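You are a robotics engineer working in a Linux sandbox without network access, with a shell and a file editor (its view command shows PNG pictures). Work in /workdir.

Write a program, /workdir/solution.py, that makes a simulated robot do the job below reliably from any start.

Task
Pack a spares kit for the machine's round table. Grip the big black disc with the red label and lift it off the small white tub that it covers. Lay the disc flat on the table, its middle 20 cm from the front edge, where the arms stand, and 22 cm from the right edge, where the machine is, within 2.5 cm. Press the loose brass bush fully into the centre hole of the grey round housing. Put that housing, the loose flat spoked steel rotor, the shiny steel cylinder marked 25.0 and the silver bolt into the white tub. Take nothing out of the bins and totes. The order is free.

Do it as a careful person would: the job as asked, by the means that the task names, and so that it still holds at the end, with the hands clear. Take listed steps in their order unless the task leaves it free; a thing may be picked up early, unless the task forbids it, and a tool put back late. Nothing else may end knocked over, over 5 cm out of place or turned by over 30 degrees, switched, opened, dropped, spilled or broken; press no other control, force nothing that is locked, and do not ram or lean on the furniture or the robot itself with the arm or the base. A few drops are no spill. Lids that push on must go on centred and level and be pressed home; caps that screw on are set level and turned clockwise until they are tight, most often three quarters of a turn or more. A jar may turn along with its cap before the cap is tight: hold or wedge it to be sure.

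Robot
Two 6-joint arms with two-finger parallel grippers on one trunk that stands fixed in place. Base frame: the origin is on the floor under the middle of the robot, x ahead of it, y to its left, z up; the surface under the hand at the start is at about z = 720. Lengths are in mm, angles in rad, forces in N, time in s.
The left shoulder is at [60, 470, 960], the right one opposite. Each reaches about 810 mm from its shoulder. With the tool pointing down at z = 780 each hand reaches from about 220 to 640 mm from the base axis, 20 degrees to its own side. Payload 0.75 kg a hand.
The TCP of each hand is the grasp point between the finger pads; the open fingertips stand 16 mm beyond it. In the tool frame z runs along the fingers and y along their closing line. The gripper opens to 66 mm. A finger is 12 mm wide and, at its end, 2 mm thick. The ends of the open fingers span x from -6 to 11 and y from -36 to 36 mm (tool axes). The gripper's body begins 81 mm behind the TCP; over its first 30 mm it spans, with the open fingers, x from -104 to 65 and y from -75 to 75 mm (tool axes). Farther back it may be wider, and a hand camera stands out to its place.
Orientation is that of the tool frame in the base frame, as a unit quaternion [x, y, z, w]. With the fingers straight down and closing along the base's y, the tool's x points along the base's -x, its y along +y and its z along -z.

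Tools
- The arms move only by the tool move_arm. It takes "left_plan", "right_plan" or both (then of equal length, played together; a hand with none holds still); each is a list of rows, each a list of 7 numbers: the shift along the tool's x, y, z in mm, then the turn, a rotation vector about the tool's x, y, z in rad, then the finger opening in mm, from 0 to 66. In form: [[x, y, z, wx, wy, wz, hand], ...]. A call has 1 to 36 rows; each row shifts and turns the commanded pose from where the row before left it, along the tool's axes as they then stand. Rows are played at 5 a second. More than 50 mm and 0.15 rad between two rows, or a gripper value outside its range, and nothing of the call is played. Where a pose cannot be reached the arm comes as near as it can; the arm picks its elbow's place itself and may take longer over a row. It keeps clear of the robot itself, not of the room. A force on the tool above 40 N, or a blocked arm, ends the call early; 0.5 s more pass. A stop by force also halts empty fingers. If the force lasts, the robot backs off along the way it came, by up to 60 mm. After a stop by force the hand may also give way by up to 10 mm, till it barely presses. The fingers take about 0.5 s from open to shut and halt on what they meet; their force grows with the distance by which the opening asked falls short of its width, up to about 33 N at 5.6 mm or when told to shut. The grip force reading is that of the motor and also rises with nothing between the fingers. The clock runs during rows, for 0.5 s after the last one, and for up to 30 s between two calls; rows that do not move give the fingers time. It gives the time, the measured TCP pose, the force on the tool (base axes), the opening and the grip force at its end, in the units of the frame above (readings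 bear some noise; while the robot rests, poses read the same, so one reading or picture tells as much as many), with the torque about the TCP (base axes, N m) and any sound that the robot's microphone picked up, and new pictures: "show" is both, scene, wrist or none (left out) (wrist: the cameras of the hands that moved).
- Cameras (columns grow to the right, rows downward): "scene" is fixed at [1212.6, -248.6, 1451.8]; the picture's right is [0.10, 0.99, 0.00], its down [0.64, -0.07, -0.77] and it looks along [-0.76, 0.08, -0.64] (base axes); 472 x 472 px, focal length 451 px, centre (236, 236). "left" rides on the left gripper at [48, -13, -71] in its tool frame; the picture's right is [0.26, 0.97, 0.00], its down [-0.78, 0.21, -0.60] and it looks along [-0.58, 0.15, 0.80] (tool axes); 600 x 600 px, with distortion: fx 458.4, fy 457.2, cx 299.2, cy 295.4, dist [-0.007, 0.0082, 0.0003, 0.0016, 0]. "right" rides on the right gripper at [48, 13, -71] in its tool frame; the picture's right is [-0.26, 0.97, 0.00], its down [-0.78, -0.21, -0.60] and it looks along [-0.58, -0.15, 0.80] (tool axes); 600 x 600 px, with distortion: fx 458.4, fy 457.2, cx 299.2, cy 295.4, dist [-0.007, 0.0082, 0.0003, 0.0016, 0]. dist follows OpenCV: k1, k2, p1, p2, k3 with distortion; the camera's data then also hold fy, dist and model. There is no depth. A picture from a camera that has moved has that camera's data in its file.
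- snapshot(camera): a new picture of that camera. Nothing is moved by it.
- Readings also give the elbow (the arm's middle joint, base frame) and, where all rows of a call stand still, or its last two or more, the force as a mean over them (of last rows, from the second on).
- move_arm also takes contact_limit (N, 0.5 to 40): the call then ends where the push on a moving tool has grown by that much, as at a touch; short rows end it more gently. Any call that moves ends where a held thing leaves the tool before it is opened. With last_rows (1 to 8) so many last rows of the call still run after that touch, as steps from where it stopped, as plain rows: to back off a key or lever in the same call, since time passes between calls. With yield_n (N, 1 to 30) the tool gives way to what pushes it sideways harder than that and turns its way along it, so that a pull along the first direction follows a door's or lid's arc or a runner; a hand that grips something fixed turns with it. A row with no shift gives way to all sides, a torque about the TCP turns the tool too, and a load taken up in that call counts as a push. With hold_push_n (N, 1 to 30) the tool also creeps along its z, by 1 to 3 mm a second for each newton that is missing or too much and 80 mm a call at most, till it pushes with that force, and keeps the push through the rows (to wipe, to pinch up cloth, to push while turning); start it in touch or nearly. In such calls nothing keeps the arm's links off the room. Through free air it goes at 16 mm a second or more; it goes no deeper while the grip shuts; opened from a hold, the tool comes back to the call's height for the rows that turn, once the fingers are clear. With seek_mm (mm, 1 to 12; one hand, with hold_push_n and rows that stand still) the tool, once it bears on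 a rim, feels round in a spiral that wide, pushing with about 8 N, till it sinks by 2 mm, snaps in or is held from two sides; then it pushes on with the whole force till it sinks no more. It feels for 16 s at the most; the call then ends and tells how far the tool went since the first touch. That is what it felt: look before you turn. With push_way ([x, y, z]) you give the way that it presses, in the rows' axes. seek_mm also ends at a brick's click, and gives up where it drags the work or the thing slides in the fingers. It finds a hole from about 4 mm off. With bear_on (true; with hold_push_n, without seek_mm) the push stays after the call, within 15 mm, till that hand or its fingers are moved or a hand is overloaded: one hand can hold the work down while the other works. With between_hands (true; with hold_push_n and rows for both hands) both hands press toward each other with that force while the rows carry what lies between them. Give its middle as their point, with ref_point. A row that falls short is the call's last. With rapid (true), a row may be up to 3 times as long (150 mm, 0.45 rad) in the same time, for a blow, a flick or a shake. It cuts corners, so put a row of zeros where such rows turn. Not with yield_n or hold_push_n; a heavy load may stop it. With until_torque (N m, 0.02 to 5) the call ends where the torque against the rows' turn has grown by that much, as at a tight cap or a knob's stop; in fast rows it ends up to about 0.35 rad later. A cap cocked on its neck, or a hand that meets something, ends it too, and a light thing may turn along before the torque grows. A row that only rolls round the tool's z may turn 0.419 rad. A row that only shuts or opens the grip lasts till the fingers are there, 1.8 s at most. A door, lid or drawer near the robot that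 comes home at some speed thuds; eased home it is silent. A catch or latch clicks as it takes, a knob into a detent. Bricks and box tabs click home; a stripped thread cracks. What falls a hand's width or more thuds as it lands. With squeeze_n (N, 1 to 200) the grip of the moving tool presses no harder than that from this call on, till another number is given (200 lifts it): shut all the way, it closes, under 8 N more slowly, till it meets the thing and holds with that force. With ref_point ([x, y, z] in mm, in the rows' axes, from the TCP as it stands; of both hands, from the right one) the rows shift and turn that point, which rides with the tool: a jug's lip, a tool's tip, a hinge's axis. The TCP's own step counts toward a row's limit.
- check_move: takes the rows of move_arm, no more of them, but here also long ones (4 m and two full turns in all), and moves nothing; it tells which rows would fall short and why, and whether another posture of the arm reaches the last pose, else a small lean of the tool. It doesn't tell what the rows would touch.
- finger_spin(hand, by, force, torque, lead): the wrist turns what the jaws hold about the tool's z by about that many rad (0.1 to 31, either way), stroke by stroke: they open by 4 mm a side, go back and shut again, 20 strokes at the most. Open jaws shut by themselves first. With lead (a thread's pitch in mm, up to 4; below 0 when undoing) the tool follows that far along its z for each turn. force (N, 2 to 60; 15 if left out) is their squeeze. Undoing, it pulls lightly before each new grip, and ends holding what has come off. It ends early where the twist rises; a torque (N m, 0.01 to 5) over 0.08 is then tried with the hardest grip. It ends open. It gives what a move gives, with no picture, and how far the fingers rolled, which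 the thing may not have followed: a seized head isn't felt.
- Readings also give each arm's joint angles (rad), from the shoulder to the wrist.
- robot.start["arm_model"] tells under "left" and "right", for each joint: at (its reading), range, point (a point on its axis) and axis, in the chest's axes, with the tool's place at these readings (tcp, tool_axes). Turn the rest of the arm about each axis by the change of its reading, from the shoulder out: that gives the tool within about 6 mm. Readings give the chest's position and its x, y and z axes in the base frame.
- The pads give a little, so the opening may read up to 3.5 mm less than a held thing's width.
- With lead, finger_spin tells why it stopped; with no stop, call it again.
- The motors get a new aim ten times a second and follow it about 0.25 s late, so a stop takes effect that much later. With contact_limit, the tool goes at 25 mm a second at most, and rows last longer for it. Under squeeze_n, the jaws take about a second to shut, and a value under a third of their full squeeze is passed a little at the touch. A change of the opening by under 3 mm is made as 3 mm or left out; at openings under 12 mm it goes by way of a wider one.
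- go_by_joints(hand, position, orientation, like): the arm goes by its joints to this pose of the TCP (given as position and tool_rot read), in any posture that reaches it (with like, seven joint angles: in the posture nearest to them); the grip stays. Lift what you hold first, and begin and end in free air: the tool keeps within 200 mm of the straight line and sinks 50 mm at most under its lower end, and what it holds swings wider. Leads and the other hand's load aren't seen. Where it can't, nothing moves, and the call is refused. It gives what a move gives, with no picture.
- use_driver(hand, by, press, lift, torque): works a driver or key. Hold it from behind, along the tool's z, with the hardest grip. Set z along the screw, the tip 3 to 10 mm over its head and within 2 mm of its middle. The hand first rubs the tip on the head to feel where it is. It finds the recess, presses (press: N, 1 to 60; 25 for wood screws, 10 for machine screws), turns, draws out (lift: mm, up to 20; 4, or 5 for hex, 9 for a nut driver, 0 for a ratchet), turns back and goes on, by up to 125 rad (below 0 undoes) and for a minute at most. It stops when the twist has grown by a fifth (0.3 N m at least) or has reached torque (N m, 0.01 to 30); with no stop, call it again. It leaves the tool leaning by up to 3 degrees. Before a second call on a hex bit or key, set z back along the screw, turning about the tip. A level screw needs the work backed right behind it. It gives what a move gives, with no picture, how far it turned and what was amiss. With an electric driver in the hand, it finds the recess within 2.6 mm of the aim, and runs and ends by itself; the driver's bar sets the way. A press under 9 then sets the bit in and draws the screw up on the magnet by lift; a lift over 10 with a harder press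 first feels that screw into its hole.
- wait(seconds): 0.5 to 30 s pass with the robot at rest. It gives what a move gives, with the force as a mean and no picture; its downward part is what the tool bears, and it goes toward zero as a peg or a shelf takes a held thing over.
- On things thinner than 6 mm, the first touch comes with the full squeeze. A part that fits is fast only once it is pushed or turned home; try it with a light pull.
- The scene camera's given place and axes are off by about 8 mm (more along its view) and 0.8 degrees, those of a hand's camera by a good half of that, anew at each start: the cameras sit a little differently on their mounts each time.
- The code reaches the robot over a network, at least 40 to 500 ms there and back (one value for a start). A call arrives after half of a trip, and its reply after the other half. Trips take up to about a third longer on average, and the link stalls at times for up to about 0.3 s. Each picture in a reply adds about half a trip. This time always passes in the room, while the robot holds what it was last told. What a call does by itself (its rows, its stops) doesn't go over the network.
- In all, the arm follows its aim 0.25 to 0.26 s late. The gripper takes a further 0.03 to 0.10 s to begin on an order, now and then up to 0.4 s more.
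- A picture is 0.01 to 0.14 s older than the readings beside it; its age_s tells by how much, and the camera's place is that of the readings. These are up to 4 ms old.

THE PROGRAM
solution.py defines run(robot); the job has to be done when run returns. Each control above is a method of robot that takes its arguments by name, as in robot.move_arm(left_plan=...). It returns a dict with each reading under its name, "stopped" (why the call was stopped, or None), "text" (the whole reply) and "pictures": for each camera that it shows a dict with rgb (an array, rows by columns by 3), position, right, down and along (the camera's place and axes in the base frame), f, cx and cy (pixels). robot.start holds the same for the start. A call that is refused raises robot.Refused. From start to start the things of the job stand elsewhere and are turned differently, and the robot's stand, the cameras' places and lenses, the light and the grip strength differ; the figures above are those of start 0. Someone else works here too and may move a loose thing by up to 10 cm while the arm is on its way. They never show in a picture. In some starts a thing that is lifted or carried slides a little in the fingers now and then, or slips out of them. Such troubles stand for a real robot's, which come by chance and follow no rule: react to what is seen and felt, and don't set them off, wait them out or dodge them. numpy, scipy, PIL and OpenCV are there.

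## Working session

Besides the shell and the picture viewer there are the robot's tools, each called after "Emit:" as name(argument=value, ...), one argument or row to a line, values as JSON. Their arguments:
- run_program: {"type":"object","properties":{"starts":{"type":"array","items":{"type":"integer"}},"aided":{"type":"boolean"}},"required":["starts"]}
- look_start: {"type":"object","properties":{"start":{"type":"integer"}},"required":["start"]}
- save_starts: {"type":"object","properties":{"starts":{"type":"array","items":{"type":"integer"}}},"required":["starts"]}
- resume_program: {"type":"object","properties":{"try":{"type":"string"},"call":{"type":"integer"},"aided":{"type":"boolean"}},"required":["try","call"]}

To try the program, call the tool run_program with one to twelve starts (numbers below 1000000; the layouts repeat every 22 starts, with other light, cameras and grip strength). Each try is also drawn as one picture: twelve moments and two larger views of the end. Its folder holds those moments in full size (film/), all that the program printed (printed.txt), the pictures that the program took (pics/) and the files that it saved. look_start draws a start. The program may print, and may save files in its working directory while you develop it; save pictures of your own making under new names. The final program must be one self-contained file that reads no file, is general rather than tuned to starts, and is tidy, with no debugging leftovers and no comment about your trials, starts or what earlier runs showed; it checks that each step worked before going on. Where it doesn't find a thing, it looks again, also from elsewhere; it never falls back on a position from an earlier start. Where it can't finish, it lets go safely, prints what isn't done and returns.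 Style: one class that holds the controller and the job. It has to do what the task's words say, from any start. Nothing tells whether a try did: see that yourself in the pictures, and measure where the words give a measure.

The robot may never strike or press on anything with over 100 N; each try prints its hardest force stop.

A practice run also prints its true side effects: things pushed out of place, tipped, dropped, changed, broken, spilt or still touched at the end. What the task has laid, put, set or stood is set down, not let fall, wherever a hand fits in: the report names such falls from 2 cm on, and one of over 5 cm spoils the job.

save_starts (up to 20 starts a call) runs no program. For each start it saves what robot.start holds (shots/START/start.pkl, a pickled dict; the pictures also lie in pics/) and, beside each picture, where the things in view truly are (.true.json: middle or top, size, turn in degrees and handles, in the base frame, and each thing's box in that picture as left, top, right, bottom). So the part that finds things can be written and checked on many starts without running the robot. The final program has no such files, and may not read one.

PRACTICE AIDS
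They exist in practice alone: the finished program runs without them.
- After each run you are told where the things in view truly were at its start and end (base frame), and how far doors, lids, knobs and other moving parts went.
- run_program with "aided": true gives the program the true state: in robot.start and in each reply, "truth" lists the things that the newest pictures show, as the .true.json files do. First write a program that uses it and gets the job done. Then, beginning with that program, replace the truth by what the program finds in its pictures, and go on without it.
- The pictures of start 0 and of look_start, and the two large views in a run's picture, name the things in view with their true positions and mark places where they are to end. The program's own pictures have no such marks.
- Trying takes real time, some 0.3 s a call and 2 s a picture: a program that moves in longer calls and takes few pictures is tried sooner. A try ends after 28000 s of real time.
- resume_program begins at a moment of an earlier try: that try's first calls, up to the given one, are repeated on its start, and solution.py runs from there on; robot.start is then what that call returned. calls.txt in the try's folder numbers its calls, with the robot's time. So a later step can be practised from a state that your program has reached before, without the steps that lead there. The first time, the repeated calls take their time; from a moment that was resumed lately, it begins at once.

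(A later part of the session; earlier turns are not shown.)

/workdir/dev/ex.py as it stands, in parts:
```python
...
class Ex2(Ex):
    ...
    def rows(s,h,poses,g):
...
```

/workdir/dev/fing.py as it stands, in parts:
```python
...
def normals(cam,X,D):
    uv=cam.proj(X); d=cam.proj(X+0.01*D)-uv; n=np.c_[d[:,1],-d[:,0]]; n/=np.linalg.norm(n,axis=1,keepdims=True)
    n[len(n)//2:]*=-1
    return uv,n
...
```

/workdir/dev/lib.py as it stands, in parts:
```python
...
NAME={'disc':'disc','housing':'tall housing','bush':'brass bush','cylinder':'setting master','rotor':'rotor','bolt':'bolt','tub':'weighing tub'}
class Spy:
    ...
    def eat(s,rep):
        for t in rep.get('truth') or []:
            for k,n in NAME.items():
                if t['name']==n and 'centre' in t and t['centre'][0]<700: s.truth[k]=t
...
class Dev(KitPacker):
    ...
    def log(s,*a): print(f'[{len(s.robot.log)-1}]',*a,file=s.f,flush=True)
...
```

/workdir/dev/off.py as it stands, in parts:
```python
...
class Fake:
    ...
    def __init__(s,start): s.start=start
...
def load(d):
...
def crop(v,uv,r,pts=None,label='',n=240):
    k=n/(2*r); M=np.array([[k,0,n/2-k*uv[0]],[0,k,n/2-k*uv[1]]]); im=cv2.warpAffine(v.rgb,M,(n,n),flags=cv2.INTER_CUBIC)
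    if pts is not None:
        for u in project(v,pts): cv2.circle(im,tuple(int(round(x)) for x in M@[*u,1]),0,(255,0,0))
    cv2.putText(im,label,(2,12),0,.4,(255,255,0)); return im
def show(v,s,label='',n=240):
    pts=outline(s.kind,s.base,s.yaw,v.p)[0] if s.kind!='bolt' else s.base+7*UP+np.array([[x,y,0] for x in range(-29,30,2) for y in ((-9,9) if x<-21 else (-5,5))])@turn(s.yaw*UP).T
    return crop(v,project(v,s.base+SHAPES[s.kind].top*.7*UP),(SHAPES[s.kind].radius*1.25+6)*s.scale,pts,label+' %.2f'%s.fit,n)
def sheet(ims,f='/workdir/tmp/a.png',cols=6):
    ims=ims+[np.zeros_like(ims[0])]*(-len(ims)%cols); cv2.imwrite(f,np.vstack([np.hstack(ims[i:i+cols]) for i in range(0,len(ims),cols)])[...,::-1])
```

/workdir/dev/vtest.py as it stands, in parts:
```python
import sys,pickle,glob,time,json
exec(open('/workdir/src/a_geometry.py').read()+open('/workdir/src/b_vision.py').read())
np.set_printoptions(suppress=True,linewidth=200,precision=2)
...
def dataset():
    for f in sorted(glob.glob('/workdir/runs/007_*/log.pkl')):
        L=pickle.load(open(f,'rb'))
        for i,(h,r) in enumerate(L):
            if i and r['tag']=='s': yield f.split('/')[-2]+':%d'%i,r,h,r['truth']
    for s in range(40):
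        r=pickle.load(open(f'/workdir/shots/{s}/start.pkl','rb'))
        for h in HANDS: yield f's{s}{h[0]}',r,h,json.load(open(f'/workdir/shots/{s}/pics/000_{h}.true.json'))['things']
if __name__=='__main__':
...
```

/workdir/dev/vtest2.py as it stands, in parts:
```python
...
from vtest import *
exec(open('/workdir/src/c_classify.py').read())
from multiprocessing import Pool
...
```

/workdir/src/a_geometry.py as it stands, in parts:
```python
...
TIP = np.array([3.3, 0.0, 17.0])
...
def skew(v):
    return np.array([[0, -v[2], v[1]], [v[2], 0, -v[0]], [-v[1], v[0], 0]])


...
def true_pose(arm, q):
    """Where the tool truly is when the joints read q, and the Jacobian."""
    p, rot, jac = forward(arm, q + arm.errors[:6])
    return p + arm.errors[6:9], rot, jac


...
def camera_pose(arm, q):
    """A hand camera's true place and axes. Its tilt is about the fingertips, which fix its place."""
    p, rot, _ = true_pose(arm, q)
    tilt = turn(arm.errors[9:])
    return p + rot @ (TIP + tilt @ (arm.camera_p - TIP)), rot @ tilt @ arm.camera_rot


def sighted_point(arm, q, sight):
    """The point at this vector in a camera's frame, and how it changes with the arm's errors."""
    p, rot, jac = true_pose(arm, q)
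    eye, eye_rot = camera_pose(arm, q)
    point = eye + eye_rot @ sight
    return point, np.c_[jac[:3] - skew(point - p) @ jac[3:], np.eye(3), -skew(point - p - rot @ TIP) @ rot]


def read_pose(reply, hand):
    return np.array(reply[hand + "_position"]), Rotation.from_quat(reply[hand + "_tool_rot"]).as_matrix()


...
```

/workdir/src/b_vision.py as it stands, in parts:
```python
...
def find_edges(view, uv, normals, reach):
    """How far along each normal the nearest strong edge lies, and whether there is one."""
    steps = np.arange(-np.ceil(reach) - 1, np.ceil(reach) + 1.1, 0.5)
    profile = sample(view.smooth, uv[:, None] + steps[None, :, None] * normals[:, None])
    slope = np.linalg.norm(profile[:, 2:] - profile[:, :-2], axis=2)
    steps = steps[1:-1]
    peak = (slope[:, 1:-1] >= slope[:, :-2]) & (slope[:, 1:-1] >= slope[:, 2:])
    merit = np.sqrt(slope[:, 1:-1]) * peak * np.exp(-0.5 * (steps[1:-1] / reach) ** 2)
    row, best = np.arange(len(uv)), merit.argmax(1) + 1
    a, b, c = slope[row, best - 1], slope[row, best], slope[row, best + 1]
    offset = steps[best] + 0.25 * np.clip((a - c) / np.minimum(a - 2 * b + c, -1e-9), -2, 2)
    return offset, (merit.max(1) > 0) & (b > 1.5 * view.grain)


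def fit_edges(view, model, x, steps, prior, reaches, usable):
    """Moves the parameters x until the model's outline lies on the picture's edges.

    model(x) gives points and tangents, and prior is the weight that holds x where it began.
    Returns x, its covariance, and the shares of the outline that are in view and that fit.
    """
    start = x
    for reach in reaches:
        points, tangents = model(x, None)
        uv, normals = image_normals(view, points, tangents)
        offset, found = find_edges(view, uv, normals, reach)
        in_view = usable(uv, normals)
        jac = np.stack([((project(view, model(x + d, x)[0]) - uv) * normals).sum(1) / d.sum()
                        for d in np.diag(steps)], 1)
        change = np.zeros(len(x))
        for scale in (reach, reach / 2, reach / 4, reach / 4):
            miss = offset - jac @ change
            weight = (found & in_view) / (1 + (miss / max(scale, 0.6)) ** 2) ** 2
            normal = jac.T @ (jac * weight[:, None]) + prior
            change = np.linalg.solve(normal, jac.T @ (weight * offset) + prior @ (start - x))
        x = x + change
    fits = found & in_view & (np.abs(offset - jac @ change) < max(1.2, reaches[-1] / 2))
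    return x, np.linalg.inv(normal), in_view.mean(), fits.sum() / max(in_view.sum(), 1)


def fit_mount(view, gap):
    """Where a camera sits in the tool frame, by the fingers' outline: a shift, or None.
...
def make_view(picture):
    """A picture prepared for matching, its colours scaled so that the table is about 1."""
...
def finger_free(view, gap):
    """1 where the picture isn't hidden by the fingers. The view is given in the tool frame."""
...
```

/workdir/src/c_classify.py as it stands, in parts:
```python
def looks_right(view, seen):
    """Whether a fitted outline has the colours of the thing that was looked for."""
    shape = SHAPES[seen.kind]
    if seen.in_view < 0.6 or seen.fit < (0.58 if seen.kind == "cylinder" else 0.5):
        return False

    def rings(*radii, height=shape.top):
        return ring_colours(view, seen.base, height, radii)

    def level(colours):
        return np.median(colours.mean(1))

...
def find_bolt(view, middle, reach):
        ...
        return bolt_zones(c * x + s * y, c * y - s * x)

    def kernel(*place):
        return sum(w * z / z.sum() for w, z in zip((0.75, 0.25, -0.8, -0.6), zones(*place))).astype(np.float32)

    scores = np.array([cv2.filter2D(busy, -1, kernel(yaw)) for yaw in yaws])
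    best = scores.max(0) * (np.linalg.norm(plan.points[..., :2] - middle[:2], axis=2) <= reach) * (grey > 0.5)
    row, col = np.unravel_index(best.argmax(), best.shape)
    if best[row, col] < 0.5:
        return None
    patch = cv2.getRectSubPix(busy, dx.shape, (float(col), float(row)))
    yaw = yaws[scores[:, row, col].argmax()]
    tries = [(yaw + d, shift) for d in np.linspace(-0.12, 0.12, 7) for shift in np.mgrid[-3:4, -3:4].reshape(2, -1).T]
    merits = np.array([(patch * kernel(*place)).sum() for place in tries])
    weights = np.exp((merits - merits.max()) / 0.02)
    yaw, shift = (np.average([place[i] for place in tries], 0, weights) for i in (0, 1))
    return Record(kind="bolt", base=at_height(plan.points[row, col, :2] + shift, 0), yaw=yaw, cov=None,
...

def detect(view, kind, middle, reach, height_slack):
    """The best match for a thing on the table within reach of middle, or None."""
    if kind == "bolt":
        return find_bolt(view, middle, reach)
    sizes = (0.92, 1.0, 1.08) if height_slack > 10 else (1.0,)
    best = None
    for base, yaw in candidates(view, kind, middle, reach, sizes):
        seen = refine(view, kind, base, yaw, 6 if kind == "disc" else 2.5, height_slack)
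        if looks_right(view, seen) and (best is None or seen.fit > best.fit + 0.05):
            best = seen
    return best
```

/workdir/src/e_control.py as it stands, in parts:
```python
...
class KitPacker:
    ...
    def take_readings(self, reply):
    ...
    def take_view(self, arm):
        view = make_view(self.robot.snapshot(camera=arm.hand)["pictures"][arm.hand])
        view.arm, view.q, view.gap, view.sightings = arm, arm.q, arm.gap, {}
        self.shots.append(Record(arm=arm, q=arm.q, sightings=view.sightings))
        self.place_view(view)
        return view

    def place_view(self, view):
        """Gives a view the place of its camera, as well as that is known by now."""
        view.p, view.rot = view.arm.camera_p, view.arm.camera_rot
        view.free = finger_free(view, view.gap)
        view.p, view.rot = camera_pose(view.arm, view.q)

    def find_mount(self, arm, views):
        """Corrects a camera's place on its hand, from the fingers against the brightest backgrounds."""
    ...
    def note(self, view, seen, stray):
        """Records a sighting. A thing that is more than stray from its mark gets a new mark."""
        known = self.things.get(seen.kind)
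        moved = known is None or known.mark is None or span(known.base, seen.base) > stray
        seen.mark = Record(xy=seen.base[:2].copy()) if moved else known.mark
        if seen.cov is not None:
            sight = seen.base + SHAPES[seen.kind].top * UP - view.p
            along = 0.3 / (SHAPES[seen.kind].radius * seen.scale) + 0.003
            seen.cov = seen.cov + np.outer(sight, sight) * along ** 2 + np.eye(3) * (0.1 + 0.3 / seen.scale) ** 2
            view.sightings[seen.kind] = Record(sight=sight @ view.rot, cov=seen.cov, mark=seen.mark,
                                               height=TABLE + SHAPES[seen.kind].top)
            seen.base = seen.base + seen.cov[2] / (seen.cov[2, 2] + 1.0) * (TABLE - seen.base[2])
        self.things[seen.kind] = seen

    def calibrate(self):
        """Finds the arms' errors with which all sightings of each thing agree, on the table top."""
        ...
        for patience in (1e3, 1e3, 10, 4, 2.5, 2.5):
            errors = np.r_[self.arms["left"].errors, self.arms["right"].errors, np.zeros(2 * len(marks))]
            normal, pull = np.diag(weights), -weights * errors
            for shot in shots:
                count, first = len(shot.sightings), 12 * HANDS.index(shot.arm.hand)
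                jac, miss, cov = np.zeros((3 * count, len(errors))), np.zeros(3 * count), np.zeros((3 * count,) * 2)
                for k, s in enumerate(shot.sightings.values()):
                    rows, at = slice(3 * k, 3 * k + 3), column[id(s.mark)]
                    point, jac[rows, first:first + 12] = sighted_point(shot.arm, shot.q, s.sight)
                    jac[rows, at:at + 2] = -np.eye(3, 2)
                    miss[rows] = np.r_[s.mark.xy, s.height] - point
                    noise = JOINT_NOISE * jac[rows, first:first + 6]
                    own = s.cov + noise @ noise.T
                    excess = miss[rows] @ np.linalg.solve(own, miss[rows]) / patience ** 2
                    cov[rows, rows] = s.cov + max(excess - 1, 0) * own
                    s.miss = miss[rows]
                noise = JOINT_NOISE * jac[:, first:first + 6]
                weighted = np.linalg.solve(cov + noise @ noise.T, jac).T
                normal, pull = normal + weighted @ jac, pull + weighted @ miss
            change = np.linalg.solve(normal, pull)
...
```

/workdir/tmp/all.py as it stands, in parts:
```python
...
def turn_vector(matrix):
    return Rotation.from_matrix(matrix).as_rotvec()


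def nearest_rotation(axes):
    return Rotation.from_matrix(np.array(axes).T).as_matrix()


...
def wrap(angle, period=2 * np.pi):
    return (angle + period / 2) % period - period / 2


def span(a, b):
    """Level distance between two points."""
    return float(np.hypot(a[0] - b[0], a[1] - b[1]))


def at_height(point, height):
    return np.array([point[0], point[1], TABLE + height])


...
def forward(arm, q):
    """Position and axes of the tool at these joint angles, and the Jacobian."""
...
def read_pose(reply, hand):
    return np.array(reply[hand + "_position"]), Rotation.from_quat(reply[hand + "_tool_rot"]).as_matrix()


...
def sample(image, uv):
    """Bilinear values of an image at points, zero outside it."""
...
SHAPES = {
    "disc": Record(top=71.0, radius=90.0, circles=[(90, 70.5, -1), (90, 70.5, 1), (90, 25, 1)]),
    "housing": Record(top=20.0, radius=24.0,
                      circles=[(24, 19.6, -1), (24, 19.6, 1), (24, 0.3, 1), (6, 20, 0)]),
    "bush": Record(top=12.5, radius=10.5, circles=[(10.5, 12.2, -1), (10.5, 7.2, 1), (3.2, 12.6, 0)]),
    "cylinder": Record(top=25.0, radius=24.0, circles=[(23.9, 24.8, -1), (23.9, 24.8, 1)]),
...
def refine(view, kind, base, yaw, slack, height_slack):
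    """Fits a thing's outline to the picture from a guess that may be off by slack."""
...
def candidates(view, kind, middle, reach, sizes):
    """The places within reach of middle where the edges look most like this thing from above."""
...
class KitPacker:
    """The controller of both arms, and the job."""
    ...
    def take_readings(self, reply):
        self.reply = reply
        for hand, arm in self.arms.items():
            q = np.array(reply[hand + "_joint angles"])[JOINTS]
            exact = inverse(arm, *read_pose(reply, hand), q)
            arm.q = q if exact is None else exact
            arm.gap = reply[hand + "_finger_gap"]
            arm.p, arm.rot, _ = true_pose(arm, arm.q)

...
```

View /workdir/tmp/a.png

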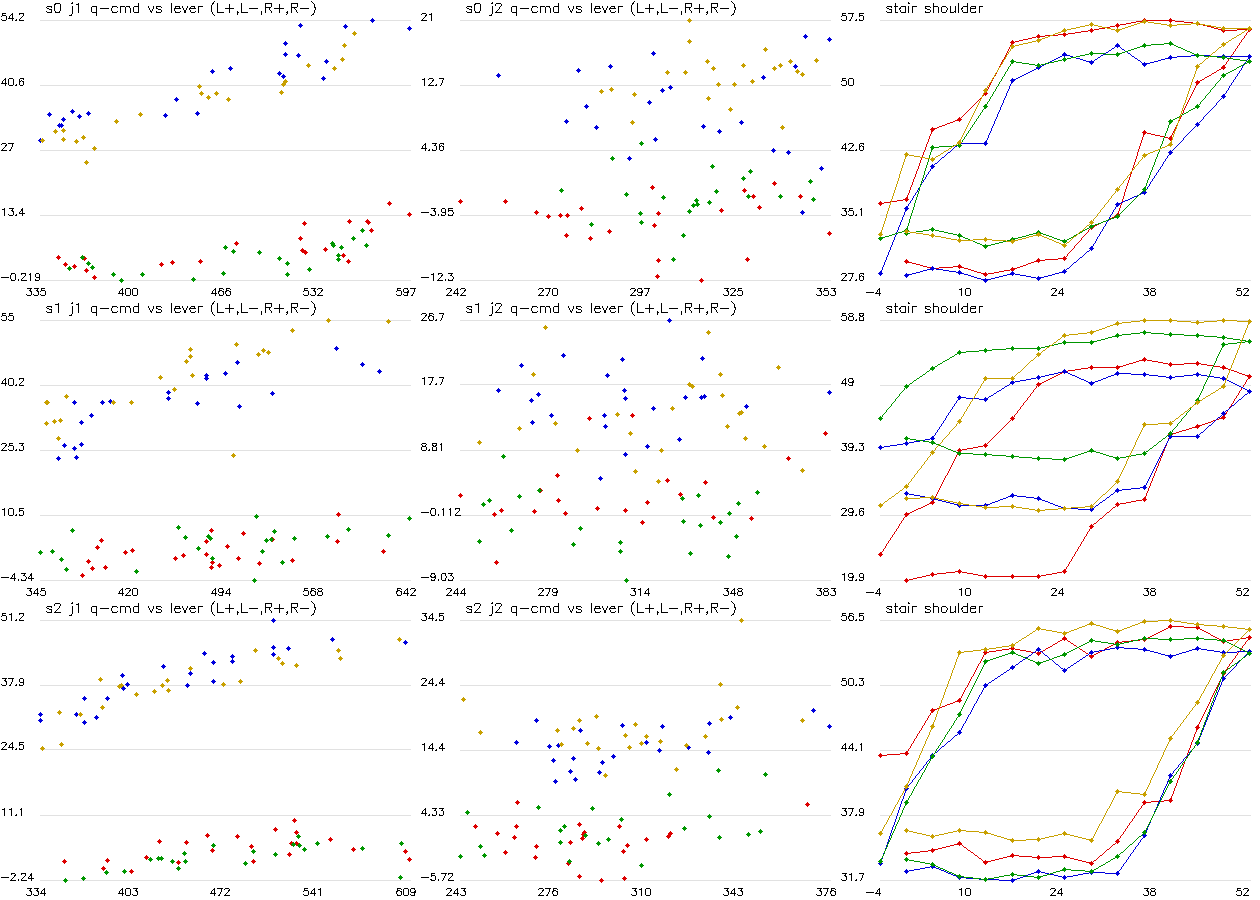

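```bash
cd /workdir; cat > tmp/t3.py <<'E'
import sys; sys.path.insert(0,'/workdir/dev')
from off import *
for d in ('009_start0',):
  L=pickle.load(open(f'/workdir/runs/{d}/log.pkl','rb')); J=Dev.__new__(Dev); J.f=sys.stdout; KitPacker.__init__(J,Spy(Fake(L[0][2])))
  for i,(n,kw,r) in enumerate(L):
    if n!='snapshot':
        last=r
        for h in ['left']:
            a=J.arms[h]; qj=np.array(r[h+'_joint angles'])[JOINTS]; p,rot=read_pose(r,h); pf,rf,_=forward(a,qj)
            print(i,n[:4],h,qj*1000,'pose-fk',(p-pf).round(1),(1000*turn_vector(rot@rf.T)).round(1),p)
    elif kw['camera']!='scene':
        h=kw['camera']; a=J.arms[h]; pic=r['pictures'][h]; qj=np.array(last[h+'_joint angles'])[JOINTS]; pf,rf,_=forward(a,qj); p,rot=read_pose(last,h)
        cr=nearest_rotation([pic['right'],pic['down'],pic['along']])
        print('     pic',h,'in fk frame',((pic['position']-pf)@rf).round(1),(1000*turn_vector(rf.T@cr@a.camera_rot.T)).round(1),'in read frame',((pic['position']-p)@rot).round(1),(1000*turn_vector(rot.T@cr@a.camera_rot.T)).round(1))
E
python3 tmp/t3.py
```

```text
0 star left [ 949.  503. 1094.    0. 1559.  948.] pose-fk [-0.2 -0.   0.1] [ 0.3 -1.7 -1.7] [347.6  68.5 986.8]
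1 go_b left [ 949.  506. 1098.    0. 1559.  948.] pose-fk [-0.2 -0.1  0.3] [-1.4 -1.8  0.3] [347.2  69.  984.4]
2 go_b left [ 949.  508. 1098.    0. 1559.  948.] pose-fk [-0.1  0.   0.3] [ 1.  -0.9  0.3] [347.3  69.1 983.4]
3 move left [ 949.  508. 1098.    0. 1559.  948.] pose-fk [-0.  -0.1  0. ] [ 1.  -0.9  0.3] [347.4  69.  983.1]
     pic right in fk frame [ 48.2  13.4 -70.2] [ 2.6 -0.1  0.3] in read frame [ 48.3  13.3 -70.3] [1.3 0.2 1.3]
5 move left [ 949.  510. 1098.    0. 1559.  948.] pose-fk [-0.2 -0.2  0.2] [-0.6 -2.1  0.3] [347.2  68.9 982.3]
     pic right in fk frame [ 48.5  13.8 -70. ] [ 1.6 -0.1  0.1] in read frame [ 48.4  13.7 -70.2] [ 1.2 -0.9  1.2]
7 move left [ 949.  510. 1096.    0. 1559.  948.] pose-fk [-0.4  0.2 -0.8] [ 1.  -0.9  0.3] [347.3  68.9 981.9]
     pic right in fk frame [ 47.9  13.4 -70.6] [-0.3 -0.6  1.4] in read frame [ 48.2  13.9 -70.4] [ 1.1 -1.   0.9]
9 move left [ 949.  511. 1096.   -2. 1559.  948.] pose-fk [-0.2 -0.1 -0.5] [1.  2.1 0.4] [347.8  68.8 981.7]
10 move left [ 960.  599.  881.  119. 1923.  463.] pose-fk [ 0.2  0.6 -0.1] [ 0.3 -0.1  1.3] [ 309.    76.5 1009.8]
     pic left in fk frame [ 47.1 -11.1 -71.5] [ 0.2 -2.4 -0.6] in read frame [ 47.  -11.7 -71.6] [ 0.1 -2.4  0.8]
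12 move left [ 860.  316. 1546.   -2. 1299. 1033.] pose-fk [-0.3  0.  -0.5] [1.  1.  1.1] [342.9 141.8 940.5]
     pic left in fk frame [ 47.1 -12.6 -70.4] [-1.  -1.1  0.2] in read frame [ 46.9 -12.5 -70.9] [ 0.1 -2.   1.3]
14 move left [ 702.  393. 1318.  -87. 1597. -518.] pose-fk [0.4 0.4 0.2] [-1.5  0.2  0.4] [403.1 203.2 976.5]
     pic left in fk frame [ 48.1 -11.  -71. ] [ 0.6 -3.4 -0.2] in read frame [ 47.7 -11.5 -70.9] [-0.2 -2.   0.1]
16 move left [ 635.   -2. 1684.  155. 1768.  468.] pose-fk [-0.2 -0.  -0.4] [ 1.   0.9 -2. ] [ 280.9  269.5 1038.6]
     pic left in fk frame [ 46.7 -12.2 -71.1] [-1.  -0.7  1.3] in read frame [ 46.6 -12.1 -71.5] [ 0.5 -1.7 -0.3]
18 move left [ 635.   -2. 1686.  154. 1766.  468.] pose-fk [-0.4 -0.  -0.1] [ 0.3 -0.8 -0.1] [ 280.8  269.7 1038.3]
19 move left [ 635.   -2. 1686.  154. 1766.  468.] pose-fk [-0.4 -0.  -0.1] [ 0.3 -0.8 -0.1] [ 280.8  269.7 1038.3]
20 move left [ 635.   -2. 1686.  154. 1766.  468.] pose-fk [-0.4  0.1 -0.1] [ 0.3 -0.8 -0.1] [ 280.8  269.8 1038.3]
21 move left [ 635.   -2. 1686.  154. 1766.  468.] pose-fk [-0.4  0.1 -0.1] [ 0.3 -0.8 -0.1] [ 280.8  269.8 1038.3]
22 move left [ 635.   -2. 1686.  154. 1766.  468.] pose-fk [-0.4  0.1 -0.1] [ 0.3 -0.8 -0.1] [ 280.8  269.8 1038.3]
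     pic right in fk frame [ 48.3  13.4 -70.7] [ 0.6 -0.9  1.1] in read frame [ 48.3  13.1 -70.5] [-0.3  0.2 -0.5]
24 move left [ 635.   -3. 1686.  154. 1766.  468.] pose-fk [-0.3  0.  -0.3] [ 0.9 -0.  -0.1] [ 280.8  269.8 1038.4]
     pic right in fk frame [ 48.6  13.6 -70.4] [1.2 1.  1.2] in read frame [ 48.6  13.6 -70.6] [-0.2 -0.7  1.5]
26 move left [ 635.   -3. 1686.  154. 1766.  468.] pose-fk [-0.3  0.  -0.3] [ 0.9 -0.  -0.1] [ 280.8  269.8 1038.4]
27 move left [ 635.   -3. 1686.  154. 1766.  468.] pose-fk [-0.2  0.  -0.3] [ 0.7 -2.  -0.1] [ 280.9  269.8 1038.4]
28 move left [ 635.   -3. 1686.  154. 1766.  468.] pose-fk [-0.2  0.  -0.3] [ 0.7 -2.  -0.1] [ 280.9  269.8 1038.4]
29 move left [ 635.   -3. 1686.  154. 1766.  468.] pose-fk [-0.2  0.  -0.3] [ 0.7 -2.  -0.1] [ 280.9  269.8 1038.4]
30 move left [ 635.   -3. 1686.  154. 1766.  468.] pose-fk [-0.2  0.  -0.2] [ 0.7 -2.  -0.1] [ 280.9  269.8 1038.5]
31 move left [ 635.   -3. 1686.  154. 1766.  468.] pose-fk [-0.2  0.  -0.2] [ 0.7 -2.  -0.1] [ 280.9  269.8 1038.5]
     pic right in fk frame [ 48.4  13.8 -70.4] [ 0.3 -1.1  1.2] in read frame [ 48.4  13.6 -70.6] [-0.1 -0.6  0.7]
33 move left [ 635.   -3. 1686.  154. 1766.  468.] pose-fk [-0.2  0.  -0.2] [ 0.7 -2.  -0.1] [ 280.9  269.8 1038.5]
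34 go_b left [ 635.   -3. 1686.  154. 1766.  468.] pose-fk [-0.2  0.  -0.2] [ 0.7 -2.  -0.1] [ 280.9  269.8 1038.5]
```

```bash
cd /workdir; cat > tmp/t4.py <<'E'
import sys; sys.path.insert(0,'/workdir/dev')
from off import *
import lib
from multiprocessing import Pool
cv2.setNumThreads(1)
def load7(d):
    L=pickle.load(open(f'/workdir/runs/{d}/log.pkl','rb')); F=Fake(L[0][1]); J=Dev.__new__(Dev); J.f=open('/dev/null','w'); KitPacker.__init__(J,Spy(F)); V=[]
    for i,(h,r) in enumerate(L):
        J.robot.eat(r)
        if i and r['tag']=='s':
            J.take_readings(r); F.next=r; v=J.take_view(J.arms[h]); v.i=i; v.rgb=r['pictures'][h]['rgb']; V.append(v)
    return J,V
kinds=['disc','housing','bush','cylinder','rotor']
def err(J):
    K=[k for k in kinds if k in J.things and k in J.robot.truth]; A=np.array([J.things[k].mark.xy for k in K]); B=np.array([J.robot.truth[k]['centre'][:2] for k in K])
    a,b=A-A.mean(0),B-B.mean(0); z=(a[:,0]+1j*a[:,1]); w=(b[:,0]+1j*b[:,1]); s=(z*w.conj()).sum()/(abs(w)**2).sum()
    return 'n%d shift %s scale %.1f%% rot %.1f res %.1f'%(len(K),(A-B).mean(0).round(1),100*(abs(s)-1),np.degrees(np.angle(s)),abs(z-s*w).max())
def one(d):
    J,V=load7(d) if d[:3]=='007' else load(d)[:2]; J.f=open('/dev/null','w'); out=[]; rows=[]
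    V=V[:7]; J.shots=J.shots[:7]
    for a in J.arms.values(): J.find_mount(a,[v for v in V if v.arm is a])
    for it in range(3):
        for v in V:
            J.place_view(v); v.sightings.clear()
            for k in kinds:
                if it and k not in J.things: continue
                s=detect(v,k,np.array([450,0,720.]),400,it==0) if it==0 else detect(v,k,at_height(J.things[k].mark.xy,0),30,False)
                if s: z=s.base[2]; J.note(v,s,90 if it==0 else 30); rows.append((it,k,s,v.sightings[k],v.arm.hand,v.i))
        J.calibrate()
        for t in J.things.values(): t.base=at_height(t.mark.xy,0)
        out.append(f'{d} it{it} '+err(J))
    R=[]
    for it,k,s,sg,h,i in rows:
        if it==2:
            v=[v for v in V if v.i==i][0]; J.place_view(v); ray=v.rot@sg.sight; n=np.linalg.norm(ray); ray/=n; m=sg.miss
            R.append((k,n,s.scale,-(m@ray)/n*SHAPES[k].radius*s.scale,np.linalg.norm(m-(m@ray)*ray)*s.scale,s.in_view,s.fit))
    return out,R
if __name__=='__main__':
    with Pool(2) as P: O=P.map(one,['007_start0','007_start1','007_start2','007_start8','007_start13','007_start17','008_start0','009_start0'])
    for o,_ in O: print('\n'.join(o))
    R=sum([r for _,r in O],[])
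    for k in kinds:
        A=np.array([r[1:] for r in R if r[0]==k]); print(k,len(A),'range err px: med %.2f mad %.2f max %.2f'%(np.median(A[:,2]),1.48*np.median(abs(A[:,2]-np.median(A[:,2]))),abs(A[:,2]).max()),'lat px med %.2f max %.2f'%(np.median(A[:,3]),A[:,3].max()))
E
python3 - <<'E'
s=open('/workdir/src/c_classify.py').read()
s=s.replace('def detect(view, kind, middle, reach, height_slack):','def detect(view, kind, middle, reach, rough=False):')
s=s.replace('''    sizes = (0.92, 1.0, 1.08) if height_slack > 10 else (1.0,)
    best = None
    for base, yaw in candidates(view, kind, middle, reach, sizes):
        seen = refine(view, kind, base, yaw, 6 if kind == "disc" else 2.5, height_slack)
''','''    best = None
    for base, yaw in candidates(view, kind, middle, reach, (0.92, 1.0, 1.08) if rough else (1.0,)):
        seen = refine(view, kind, base, yaw, 6 if kind == "disc" else 2.5, 20)
        seen.doubt = 0.07 if rough else 0.004
''')
open('/workdir/src/c_classify.py','w').write(s)
s=open('/workdir/src/e_control.py').read()
s=s.replace("along = 0.3 / (SHAPES[seen.kind].radius * seen.scale) + 0.003","along = 0.7 / (SHAPES[seen.kind].radius * seen.scale) + seen.doubt")
open('/workdir/src/e_control.py','w').write(s)
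E
time python3 tmp/t4.py
```

```text
007_start0 it0 n5 shift [11.2  7.3] scale 0.9% rot 0.7 res 2.8
007_start0 it1 n5 shift [1.3 6.5] scale 0.4% rot 1.1 res 0.9
007_start0 it2 n5 shift [-8.7 -8. ] scale -0.5% rot -0.7 res 1.7
007_start1 it0 n5 shift [51.  44.4] scale -71.0% rot -11.5 res 157.7
007_start1 it1 n5 shift [58.7 48.4] scale -68.1% rot -10.7 res 155.8
007_start1 it2 n5 shift [60.4 49.2] scale -67.8% rot -10.1 res 155.1
007_start2 it0 n5 shift [-0.5 50.8] scale -14.4% rot -11.7 res 137.3
007_start2 it1 n5 shift [ 8.3 44.9] scale -14.8% rot -13.4 res 135.9
007_start2 it2 n5 shift [ 6.4 42.2] scale -14.8% rot -13.7 res 135.9
007_start8 it0 n5 shift [-17.6 -10.5] scale -1.2% rot -1.9 res 2.2
007_start8 it1 n5 shift [17.8 -3.1] scale 1.0% rot -0.1 res 0.7
007_start8 it2 n5 shift [-2.6  8.2] scale 0.4% rot 0.9 res 1.7
007_start13 it0 n5 shift [-11.7   8.2] scale -0.6% rot 0.8 res 1.0
007_start13 it1 n5 shift [-11.8  -0.4] scale 0.0% rot -0.5 res 1.2
007_start13 it2 n5 shift [2.1 6.1] scale 0.7% rot 0.8 res 0.5
007_start17 it0 n5 shift [9.8 1.4] scale -0.2% rot -0.3 res 2.8
007_start17 it1 n5 shift [ 7.3 -3.8] scale 0.1% rot -0.7 res 2.8
007_start17 it2 n5 shift [ 7.4 -3.9] scale 0.4% rot -0.8 res 2.7
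008_start0 it0 n5 shift [-9.7 -0.8] scale -1.2% rot -0.2 res 3.6
008_start0 it1 n5 shift [  1.8 -24.1] scale -2.1% rot -3.4 res 6.8
008_start0 it2 n5 shift [13.2 -0.2] scale 0.0% rot 1.0 res 3.4
009_start0 it0 n5 shift [-1.8 -0.2] scale 0.3% rot -0.8 res 5.0
009_start0 it1 n5 shift [ -0.6 -31.5] scale -2.6% rot -4.4 res 8.2
009_start0 it2 n5 shift [-15.2 -43.7] scale -2.7% rot -5.4 res 8.2
disc 26 range err px: med 0.08 mad 0.53 max 4.84 lat px med 0.99 max 23.88
housing 19 range err px: med -0.19 mad 0.45 max 1.73 lat px med 1.33 max 12.47
bush 27 range err px: med 0.12 mad 0.23 max 0.82 lat px med 0.76 max 12.05
cylinder 32 range err px: med 0.17 mad 0.50 max 0.81 lat px med 0.97 max 13.07
rotor 25 range err px: med 0.11 mad 0.30 max 1.17 lat px med 0.95 max 11.39
real	0m24.826s
user	0m46.373s
sys	0m2.439s
```

```bash
cd /workdir; python3 - <<'E'
s=open('/workdir/src/a_geometry.py').read()
a=s.index('def sighted_point'); b=s.index('def read_pose')
s=s[:a]+'''def sight_of(arm, q, point):
    """A point in a camera's frame, and how that changes with the arm's errors and the point's x and y."""
    p, rot, jac = true_pose(arm, q)
    eye, eye_rot = camera_pose(arm, q)
    motion = np.c_[jac[:3] - skew(point - p) @ jac[3:], np.eye(3), -skew(point - p - rot @ TIP) @ rot]
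    return (point - eye) @ eye_rot, -eye_rot.T @ motion, eye_rot[:2].T


'''+s[b:]
open('/workdir/src/a_geometry.py','w').write(s)
s=open('/workdir/src/e_control.py').read()
s=s.replace('''                    point, jac[rows, first:first + 12] = sighted_point(shot.arm, shot.q, s.sight)
                    jac[rows, at:at + 2] = -np.eye(3, 2)
                    miss[rows] = np.r_[s.mark.xy, s.height] - point
''','''                    sight, jac[rows, first:first + 12], jac[rows, at:at + 2] = sight_of(
                        shot.arm, shot.q, np.r_[s.mark.xy, s.height])
                    miss[rows] = s.sight - sight
''').replace("cov=seen.cov, mark","cov=view.rot.T @ seen.cov @ view.rot, mark")
open('/workdir/src/e_control.py','w').write(s)
s=open('/workdir/tmp/t4.py').read()
s=s.replace("ray=v.rot@sg.sight;","ray=sg.sight.copy();")
open('/workdir/tmp/t4.py','w').write(s)
E
time python3 tmp/t4.py
```

```text
007_start0 it0 n5 shift [-2.1 -2.6] scale -0.0% rot -0.3 res 3.5
007_start0 it1 n5 shift [ -7.8 -44.2] scale -3.3% rot -5.5 res 9.3
007_start0 it2 n5 shift [-43.  -21.7] scale -3.4% rot -0.7 res 5.3
007_start1 it0 n5 shift [64.3 46.3] scale -70.8% rot -11.3 res 159.0
007_start1 it1 n5 shift [62.8 51.8] scale -70.0% rot -7.3 res 158.6
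007_start1 it2 n5 shift [63.6 51.9] scale -69.8% rot -7.5 res 158.4
007_start2 it0 n5 shift [ 4.5 45. ] scale -14.5% rot -13.4 res 136.3
007_start2 it1 n5 shift [ 6.7 42. ] scale -14.7% rot -13.6 res 135.5
007_start2 it2 n5 shift [ 7. 42.] scale -14.8% rot -13.9 res 135.8
007_start8 it0 n5 shift [-14.4  -9.1] scale -1.0% rot -1.7 res 2.5
007_start8 it1 n5 shift [1.7 5.5] scale 0.7% rot 0.8 res 1.5
007_start8 it2 n5 shift [20.7  4.7] scale 1.3% rot -0.0 res 0.5
007_start13 it0 n5 shift [-15.7  -6.9] scale 0.6% rot -1.4 res 1.2
007_start13 it1 n5 shift [-1.6 -2.8] scale 0.5% rot -0.9 res 0.6
007_start13 it2 n5 shift [ 0.5 -1.6] scale 0.6% rot -0.3 res 0.6
007_start17 it0 n5 shift [10.1 -1.1] scale -0.1% rot -0.6 res 2.4
007_start17 it1 n5 shift [ 7.7 -3.5] scale 0.1% rot -0.7 res 2.8
007_start17 it2 n5 shift [ 7.4 -3.3] scale 0.4% rot -0.6 res 2.7
008_start0 it0 n5 shift [-6.   2.3] scale -0.9% rot 0.3 res 3.8
008_start0 it1 n5 shift [4.9 5.9] scale 0.2% rot 1.3 res 0.8
008_start0 it2 n5 shift [20.7 -4.9] scale -0.5% rot -1.7 res 7.5
009_start0 it0 n5 shift [-2.9 -2.1] scale 0.2% rot -1.0 res 5.2
009_start0 it1 n5 shift [  0.7 -42.7] scale -2.8% rot -5.9 res 8.4
009_start0 it2 n5 shift [31.6 11. ] scale -3.7% rot -1.2 res 11.2
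disc 24 range err px: med -0.13 mad 0.36 max 5.81 lat px med 0.63 max 26.61
housing 19 range err px: med 0.22 mad 0.42 max 2.22 lat px med 0.99 max 7.41
bush 27 range err px: med -0.06 mad 0.27 max 0.83 lat px med 0.76 max 5.31
cylinder 33 range err px: med 0.02 mad 0.62 max 1.11 lat px med 1.10 max 6.45
rotor 24 range err px: med 0.02 mad 0.40 max 1.85 lat px med 0.81 max 10.64
real	0m21.399s
user	0m40.167s
sys	0m1.948s
```

```bash
cd /workdir; cat > tmp/t5.py <<'E'
import sys; sys.path.insert(0,'/workdir/dev'); sys.path.insert(0,'/workdir/tmp')
from t4 import *
J,V=load7('007_start0'); a=J.arms['left']; a.errors[:]=np.random.randn(12)*ERROR_SPREAD*.5
X=np.array([450,30,740.]); s0,j,jm=sight_of(a,V[1].q,X); N=[]
for k in range(12):
    a.errors[k]+=1e-5; N.append((sight_of(a,V[1].q,X)[0]-s0)/1e-5); a.errors[k]-=1e-5
print(np.array(N).T-j); a.errors[:]=0
for a in J.arms.values(): J.find_mount(a,[v for v in V if v.arm is a])
for it in range(2):
    for v in V:
        J.place_view(v); v.sightings.clear()
        for k in kinds:
            s=detect(v,k,np.array([450,0,720.]),400,it==0) if it==0 else detect(v,k,at_height(J.things[k].mark.xy,0),30,False)
            if s: b=s.base.copy(); J.note(v,s,90 if it==0 else 30); print(it,v.i,v.arm.hand,k,b,s.base,id(s.mark)%9973,np.sqrt(np.diag(v.sightings[k].cov)))
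    for n in range(3): J.calibrate(); print(err(J),np.degrees(J.arms['left'].errors[:6]),np.degrees(J.arms['right'].errors[:6]))
    for t in J.things.values(): t.base=at_height(t.mark.xy,0)
E
python3 tmp/t5.py
```

```text
[[ 0.    0.    0.    0.    0.    0.    0.   -0.   -0.    0.15 -0.03 -0.14]
 [-0.   -0.   -0.    0.    0.   -0.    0.    0.    0.   -0.4  -0.51  0.51]
 [-0.   -0.   -0.   -0.   -0.   -0.    0.   -0.    0.    0.23  0.06 -0.24]]
0 5 left rotor [540.57 170.66 742.51] [557.57 164.86 720.02] 4250 [13.37 14.37 39.92]
0 6 right disc [ 540.19 -159.12  712.62] [ 534.59 -160.41  719.99] 1760 [ 8.19 11.19 30.18]
0 7 right housing [368.09 -27.9  720.86] [368.28 -27.66 720.  ] 2468 [ 4.65  4.01 30.94]
0 7 right bush [438.97   5.31 693.99] [428.56  -3.86 719.99] 4020 [ 5.05  1.34 52.65]
0 7 right cylinder [480.68  69.56 701.35] [470.49  59.08 719.98] 5488 [ 6.43  8.07 40.61]
0 7 right rotor [524.37 177.59 715.28] [521.2  173.45 720.  ] 4250 [12.09 16.08 43.12]
0 9 left housing [385.86 -39.39 718.22] [385.36 -38.79 720.  ] 2468 [10.99  0.94 35.83]
0 9 left bush [464.31 -28.82 687.49] [449.58 -19.62 719.99] 4020 [11.91  5.88 60.2 ]
0 9 left cylinder [489.99  45.06 731.49] [496.9   43.73 720.01] 5488 [ 0.74  6.46 38.56]
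0 10 left disc [ 541.59 -201.59  693.36] [ 527.56 -162.73  719.95] 1760 [10.32 20.7  35.81]
0 10 left housing [376.81 -43.91 685.74] [377.6  -17.32 719.97] 2468 [17.22  3.95 39.39]
0 10 left bush [442.06 -12.26 704.55] [439.5   -1.29 719.99] 4020 [14.25  7.3  54.08]
0 10 left cylinder [489.3   52.81 714.78] [487.61  55.72 719.99] 5488 [ 2.9   3.82 35.61]
0 11 left rotor [541.37 156.14 739.49] [558.62 158.34 720.03] 4250 [ 6.56  2.36 32.31]
n5 shift [-2.1 -2.6] scale -0.0% rot -0.3 res 3.5 [-1.56 -1.2   0.63  3.66  2.59  1.54] [-0.75 -1.41  0.35  0.75  1.19 -0.15]
n5 shift [-2.1 -2.6] scale -0.0% rot -0.3 res 3.5 [-1.56 -1.2   0.63  3.66  2.59  1.54] [-0.75 -1.41  0.35  0.75  1.19 -0.15]
n5 shift [-2.1 -2.6] scale -0.0% rot -0.3 res 3.5 [-1.56 -1.2   0.63  3.66  2.59  1.54] [-0.75 -1.41  0.35  0.75  1.19 -0.15]
1 5 left cylinder [483.06  79.93 714.97] [480.14  82.35 719.97] 5488 [ 7.41  3.44 12.95]
1 5 left rotor [524.   176.96 724.92] [527.32 175.82 720.04] 4250 [ 4.38  4.71 13.02]
1 6 right disc [ 533.58 -162.79  719.81] [ 533.45 -162.82  719.99] 1760 [1.22 1.61 4.26]
1 7 right disc [ 524.61 -164.12  711.12] [ 518.69 -163.22  719.11] 1760 [1.5  0.4  3.46]
1 7 right housing [365.11 -32.24 729.93] [367.21 -29.39 720.13] 2468 [1.41 1.22 9.1 ]
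1 7 right bush [429.18  -6.   719.55] [429.    -6.16 720.  ] 4020 [ 2.34  0.7  24.14]
1 7 right cylinder [475.86  60.98 717.56] [474.56  59.62 719.98] 5488 [ 2.06  2.57 12.66]
1 7 right rotor [525.55 174.41 721.84] [526.76 176.   720.02] 4250 [ 4.09  5.42 14.47]
1 9 left disc [ 539.16 -165.32  724.18] [ 542.22 -168.37  720.32] 1760 [2.25 2.17 4.25]
1 9 left housing [366.61 -28.05 722.95] [367.28 -29.01 720.03] 2468 [ 3.39  0.47 10.99]
1 9 left bush [431.21  -7.13 713.79] [428.81  -5.52 719.99] 4020 [ 5.43  2.67 27.43]
1 9 left cylinder [470.33  60.18 726.57] [473.72  59.58 720.05] 5488 [ 0.45  2.1  12.35]
1 10 left disc [ 540.45 -168.16  721.13] [ 541.04 -169.65  720.1 ] 1760 [1.47 2.96 5.  ]
1 10 left housing [367.48 -28.19 720.84] [367.46 -28.87 720.01] 2468 [ 4.88  1.17 11.19]
1 10 left bush [428.9   -5.45 720.34] [428.95  -5.7  720.  ] 4020 [ 6.73  3.46 25.49]
1 10 left cylinder [474.54  57.39 717.92] [473.93  58.55 719.98] 5488 [ 0.96  1.22 10.87]
1 11 left rotor [523.07 175.44 724.69] [526.58 176.13 720.08] 4250 [1.94 0.77 9.37]
n5 shift [ -7.8 -44.2] scale -3.3% rot -5.5 res 9.3 [-0.65  0.68 -3.49  3.44  3.33 -2.72] [ 2.33  1.14 -2.45 -2.05  7.41 10.38]
n5 shift [ -7.8 -44.2] scale -3.3% rot -5.5 res 9.3 [-0.65  0.68 -3.49  3.44  3.33 -2.72] [ 2.33  1.14 -2.44 -2.05  7.41 10.38]
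n5 shift [ -7.8 -44.2] scale -3.3% rot -5.5 res 9.3 [-0.65  0.68 -3.49  3.44  3.33 -2.72] [ 2.33  1.14 -2.44 -2.05  7.41 10.38]
```

```bash
cd /workdir; cat > tmp/t5.py <<'E'
import sys; sys.path.insert(0,'/workdir/dev'); sys.path.insert(0,'/workdir/tmp')
from t4 import *
def one(d):
    J,V=load7(d); ims=[]
    for a in J.arms.values(): J.find_mount(a,[v for v in V if v.arm is a])
    for it in range(2):
        for v in V:
            J.place_view(v); v.sightings.clear()
            for k in kinds:
                if it and k not in J.things: continue
                s=detect(v,k,np.array([450,0,720.]),400,it==0) if it==0 else detect(v,k,at_height(J.things[k].mark.xy,0),30,False)
                if s:
                    far=k in J.robot.truth and span(s.base,J.robot.truth[k]['centre'])>80
                    if far or it and (s.in_view<.95 or s.fit<.75): ims.append(show(v,s,f'{d[9:]}:{v.i} it{it} {k[:3]} v{s.in_view:.2f}',200))
                    if not far: J.note(v,s,90 if it==0 else 30)
        if it==0: J.calibrate()
        for t in J.things.values(): t.base=at_height(t.mark.xy,0)
    return ims
with Pool(2) as P: O=P.map(one,['007_start0','007_start1','007_start2','007_start8','007_start13','007_start17'])
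sheet(sum(O,[]),cols=8)
E
python3 tmp/t5.py
```

```text
(no output)
```

View /workdir/tmp/a.png

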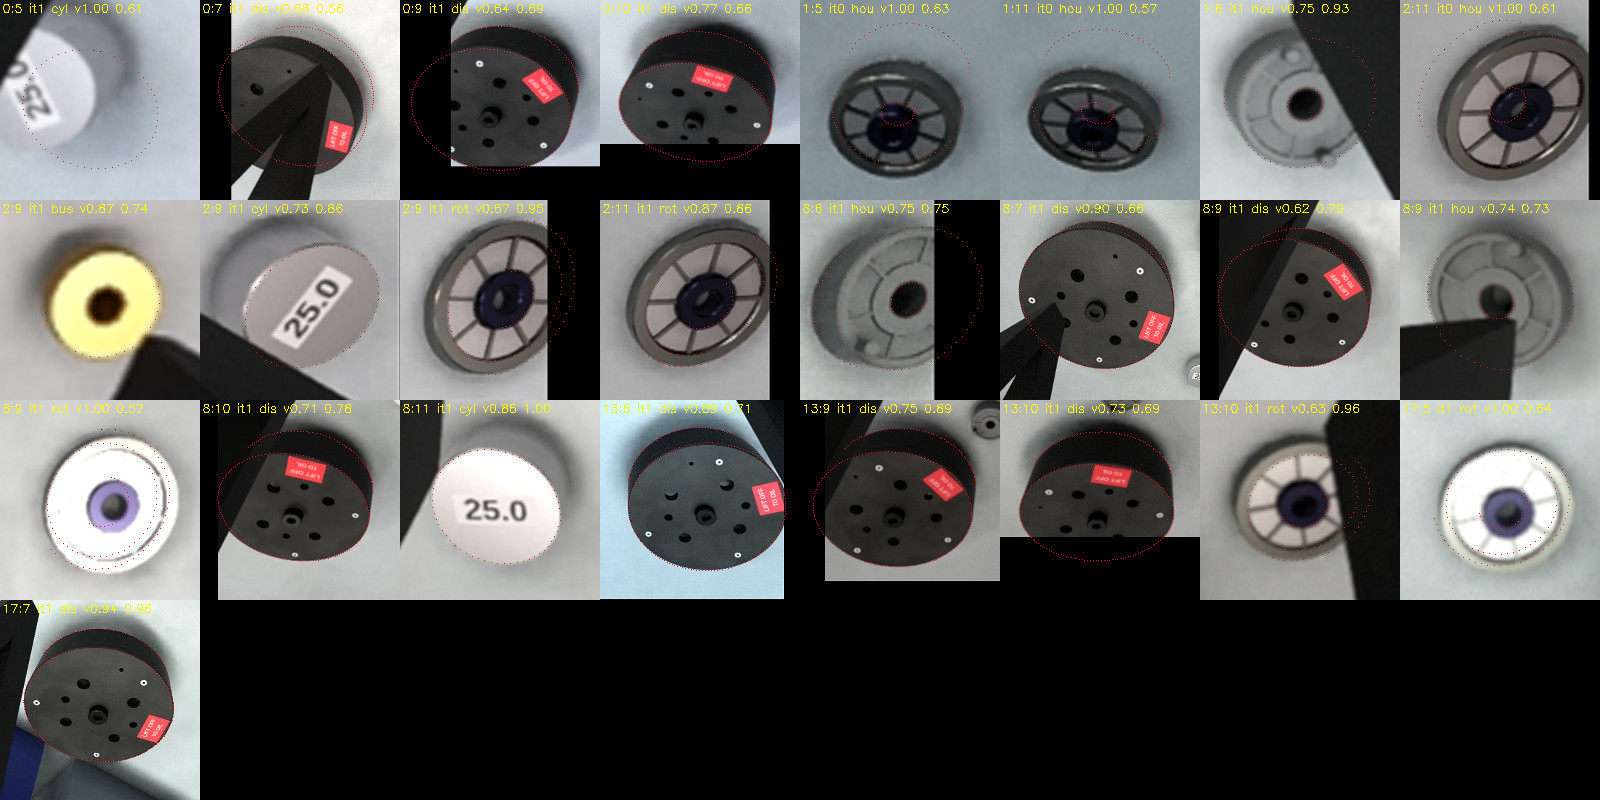

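```bash
cd /workdir; python3 - <<'E'
s=open('/workdir/src/b_vision.py').read()
old=s[s.index("    return offset, (merit.max(1) > 0)"):s.index("def fit_edges")]
new='''    edge, tangents = uv + offset[:, None] * normals, normals[:, ::-1] * [-1, 1]
    aslant = np.linalg.norm(sample(view.smooth, edge + tangents) - sample(view.smooth, edge - tangents), axis=1) / 2
    beside = np.minimum(slope[row, np.maximum(best - 5, 0)], slope[row, np.minimum(best + 5, len(steps) - 1)])
    return offset, (merit.max(1) > 0) & (b - beside > 1.2 * view.grain) & (aslant < 0.7 * b)


'''
s=s.replace(old,new).replace("np.arange(-np.ceil(reach) - 1, np.ceil(reach) + 1.1, 0.5)","np.arange(-np.ceil(reach) - 3, np.ceil(reach) + 3.1, 0.5)")
s=s.replace("merit = np.sqrt(slope[:, 1:-1]) * peak * np.exp(-0.5 * (steps[1:-1] / reach) ** 2)","off = steps[1:-1] / reach\n    merit = np.sqrt(slope[:, 1:-1]) * peak * np.exp(-0.5 * off ** 2) * (np.abs(off) < 1.3)")
open('/workdir/src/b_vision.py','w').write(s)
E
cat > dev/vtest2.py <<'E'
import sys; sys.path.insert(0,'/workdir/dev')
from off import *
import json,lib
from multiprocessing import Pool
from collections import Counter
cv2.setNumThreads(1)
def rawview(r,h):
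    pic=r['pictures'][h]; v=make_view(pic); p,R=read_pose(r,h); Rc=nearest_rotation([pic['right'],pic['down'],pic['along']])
    v.rot=R.T@Rc; v.p=R.T@(pic['position']-p); gap=r[h+'_finger_gap']; m=fit_mount(v,gap)
    v.p=v.p+m.shift; v.free=finger_free(v,gap); v.p=p+R@v.p; v.rot=Rc; v.rgb=pic['rgb']; return v
def dataset():
    for f in sorted(glob.glob('/workdir/runs/007_*/log.pkl')):
        for i,(h,r) in enumerate(pickle.load(open(f,'rb'))):
            if i and r['tag']=='s': yield f.split('/')[-2][9:]+':%d'%i,r,h,r['truth']
    for s in range(40):
        r=pickle.load(open(f'/workdir/shots/{s}/start.pkl','rb'))
        for h in HANDS: yield f's{s}{h[0]}',r,h,json.load(open(f'/workdir/shots/{s}/pics/000_{h}.true.json'))['things']
def one(a):
    tag,r,h,truth=a; v=rawview(r,h); out=[]
    T={t['name']:t for t in truth if 'centre' in t and t['centre'][0]<700}
    for kind in sys.argv[1:]:
        s=detect(v,kind,np.array([450,0.,720]),400,True); t=T.get(NAME[kind]); vis=False
        if t and 'box' in t:
            b=t['box']; vis=min(b)>3 and max(b)<597 and v.free[b[1]:b[3],b[0]:b[2]].mean()>.93
        if s is not None:
            good=t is not None and span(t['centre'],s.base)<70 and (kind!='bolt' or abs(wrap(s.yaw-np.radians(t['yaw'])))<.3)
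            out.append(('ok' if good else 'fp',kind,s.fit,show(v,s,f'{tag} {kind[:4]} {"ok" if good else "FP"}',160)))
        elif vis: out.append(('miss',kind,0,crop(v,np.array([b[0]+b[2],b[1]+b[3]])/2,max(b[2]-b[0],b[3]-b[1])*.8,None,f'{tag} {kind[:4]} miss',160)))
    return out
if __name__=='__main__':
    with Pool(2) as P: O=sum(P.imap(one,dataset()),[])
    print(sorted(Counter(o[:2] for o in O).items()))
    for k in sys.argv[1:]:
        for w in ('ok','fp'): print(k,w,np.sort([o[2] for o in O if o[:2]==(w,k)])[slice(0,14) if w=='ok' else slice(-14,None)])
    sheet([o[3] for o in O if o[0]=='fp'][:20]+[o[3] for o in O if o[0]=='miss'][:20]+[o[3] for o in sorted([o for o in O if o[0]=='ok'],key=lambda o:o[2])][:20],cols=10)
E
sed -i 's/seen.fit < (0.58 if seen.kind == "cylinder" else 0.5)/seen.fit < 0.35/; s/if best\[row, col\] < 0.5:/if best[row, col] < 0.7:/' src/c_classify.py
time python3 dev/vtest2.py disc housing bush cylinder rotor
```

```text
[(('fp', 'cylinder'), 7), (('fp', 'housing'), 6), (('fp', 'rotor'), 2), (('ok', 'bush'), 60), (('ok', 'cylinder'), 63), (('ok', 'disc'), 27), (('ok', 'housing'), 39), (('ok', 'rotor'), 54)]
disc ok [0.35 0.38 0.39 0.45 0.46 0.47 0.47 0.49 0.5  0.51 0.56 0.59 0.62 0.65]
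disc fp []
housing ok [0.5  0.51 0.53 0.53 0.65 0.67 0.72 0.74 0.78 0.8  0.81 0.83 0.83 0.84]
housing fp [0.38 0.43 0.44 0.45 0.45 0.63]
bush ok [0.7  0.72 0.78 0.78 0.78 0.79 0.81 0.81 0.82 0.82 0.82 0.82 0.83 0.83]
bush fp []
cylinder ok [0.59 0.63 0.69 0.76 0.76 0.81 0.85 0.85 0.85 0.85 0.86 0.86 0.86 0.88]
cylinder fp [0.37 0.37 0.37 0.41 0.44 0.44 0.5 ]
rotor ok [0.51 0.54 0.55 0.57 0.58 0.58 0.58 0.58 0.6  0.6  0.61 0.61 0.62 0.63]
rotor fp [0.37 0.48]
real	0m40.827s
user	1m15.998s
sys	0m4.584s
```

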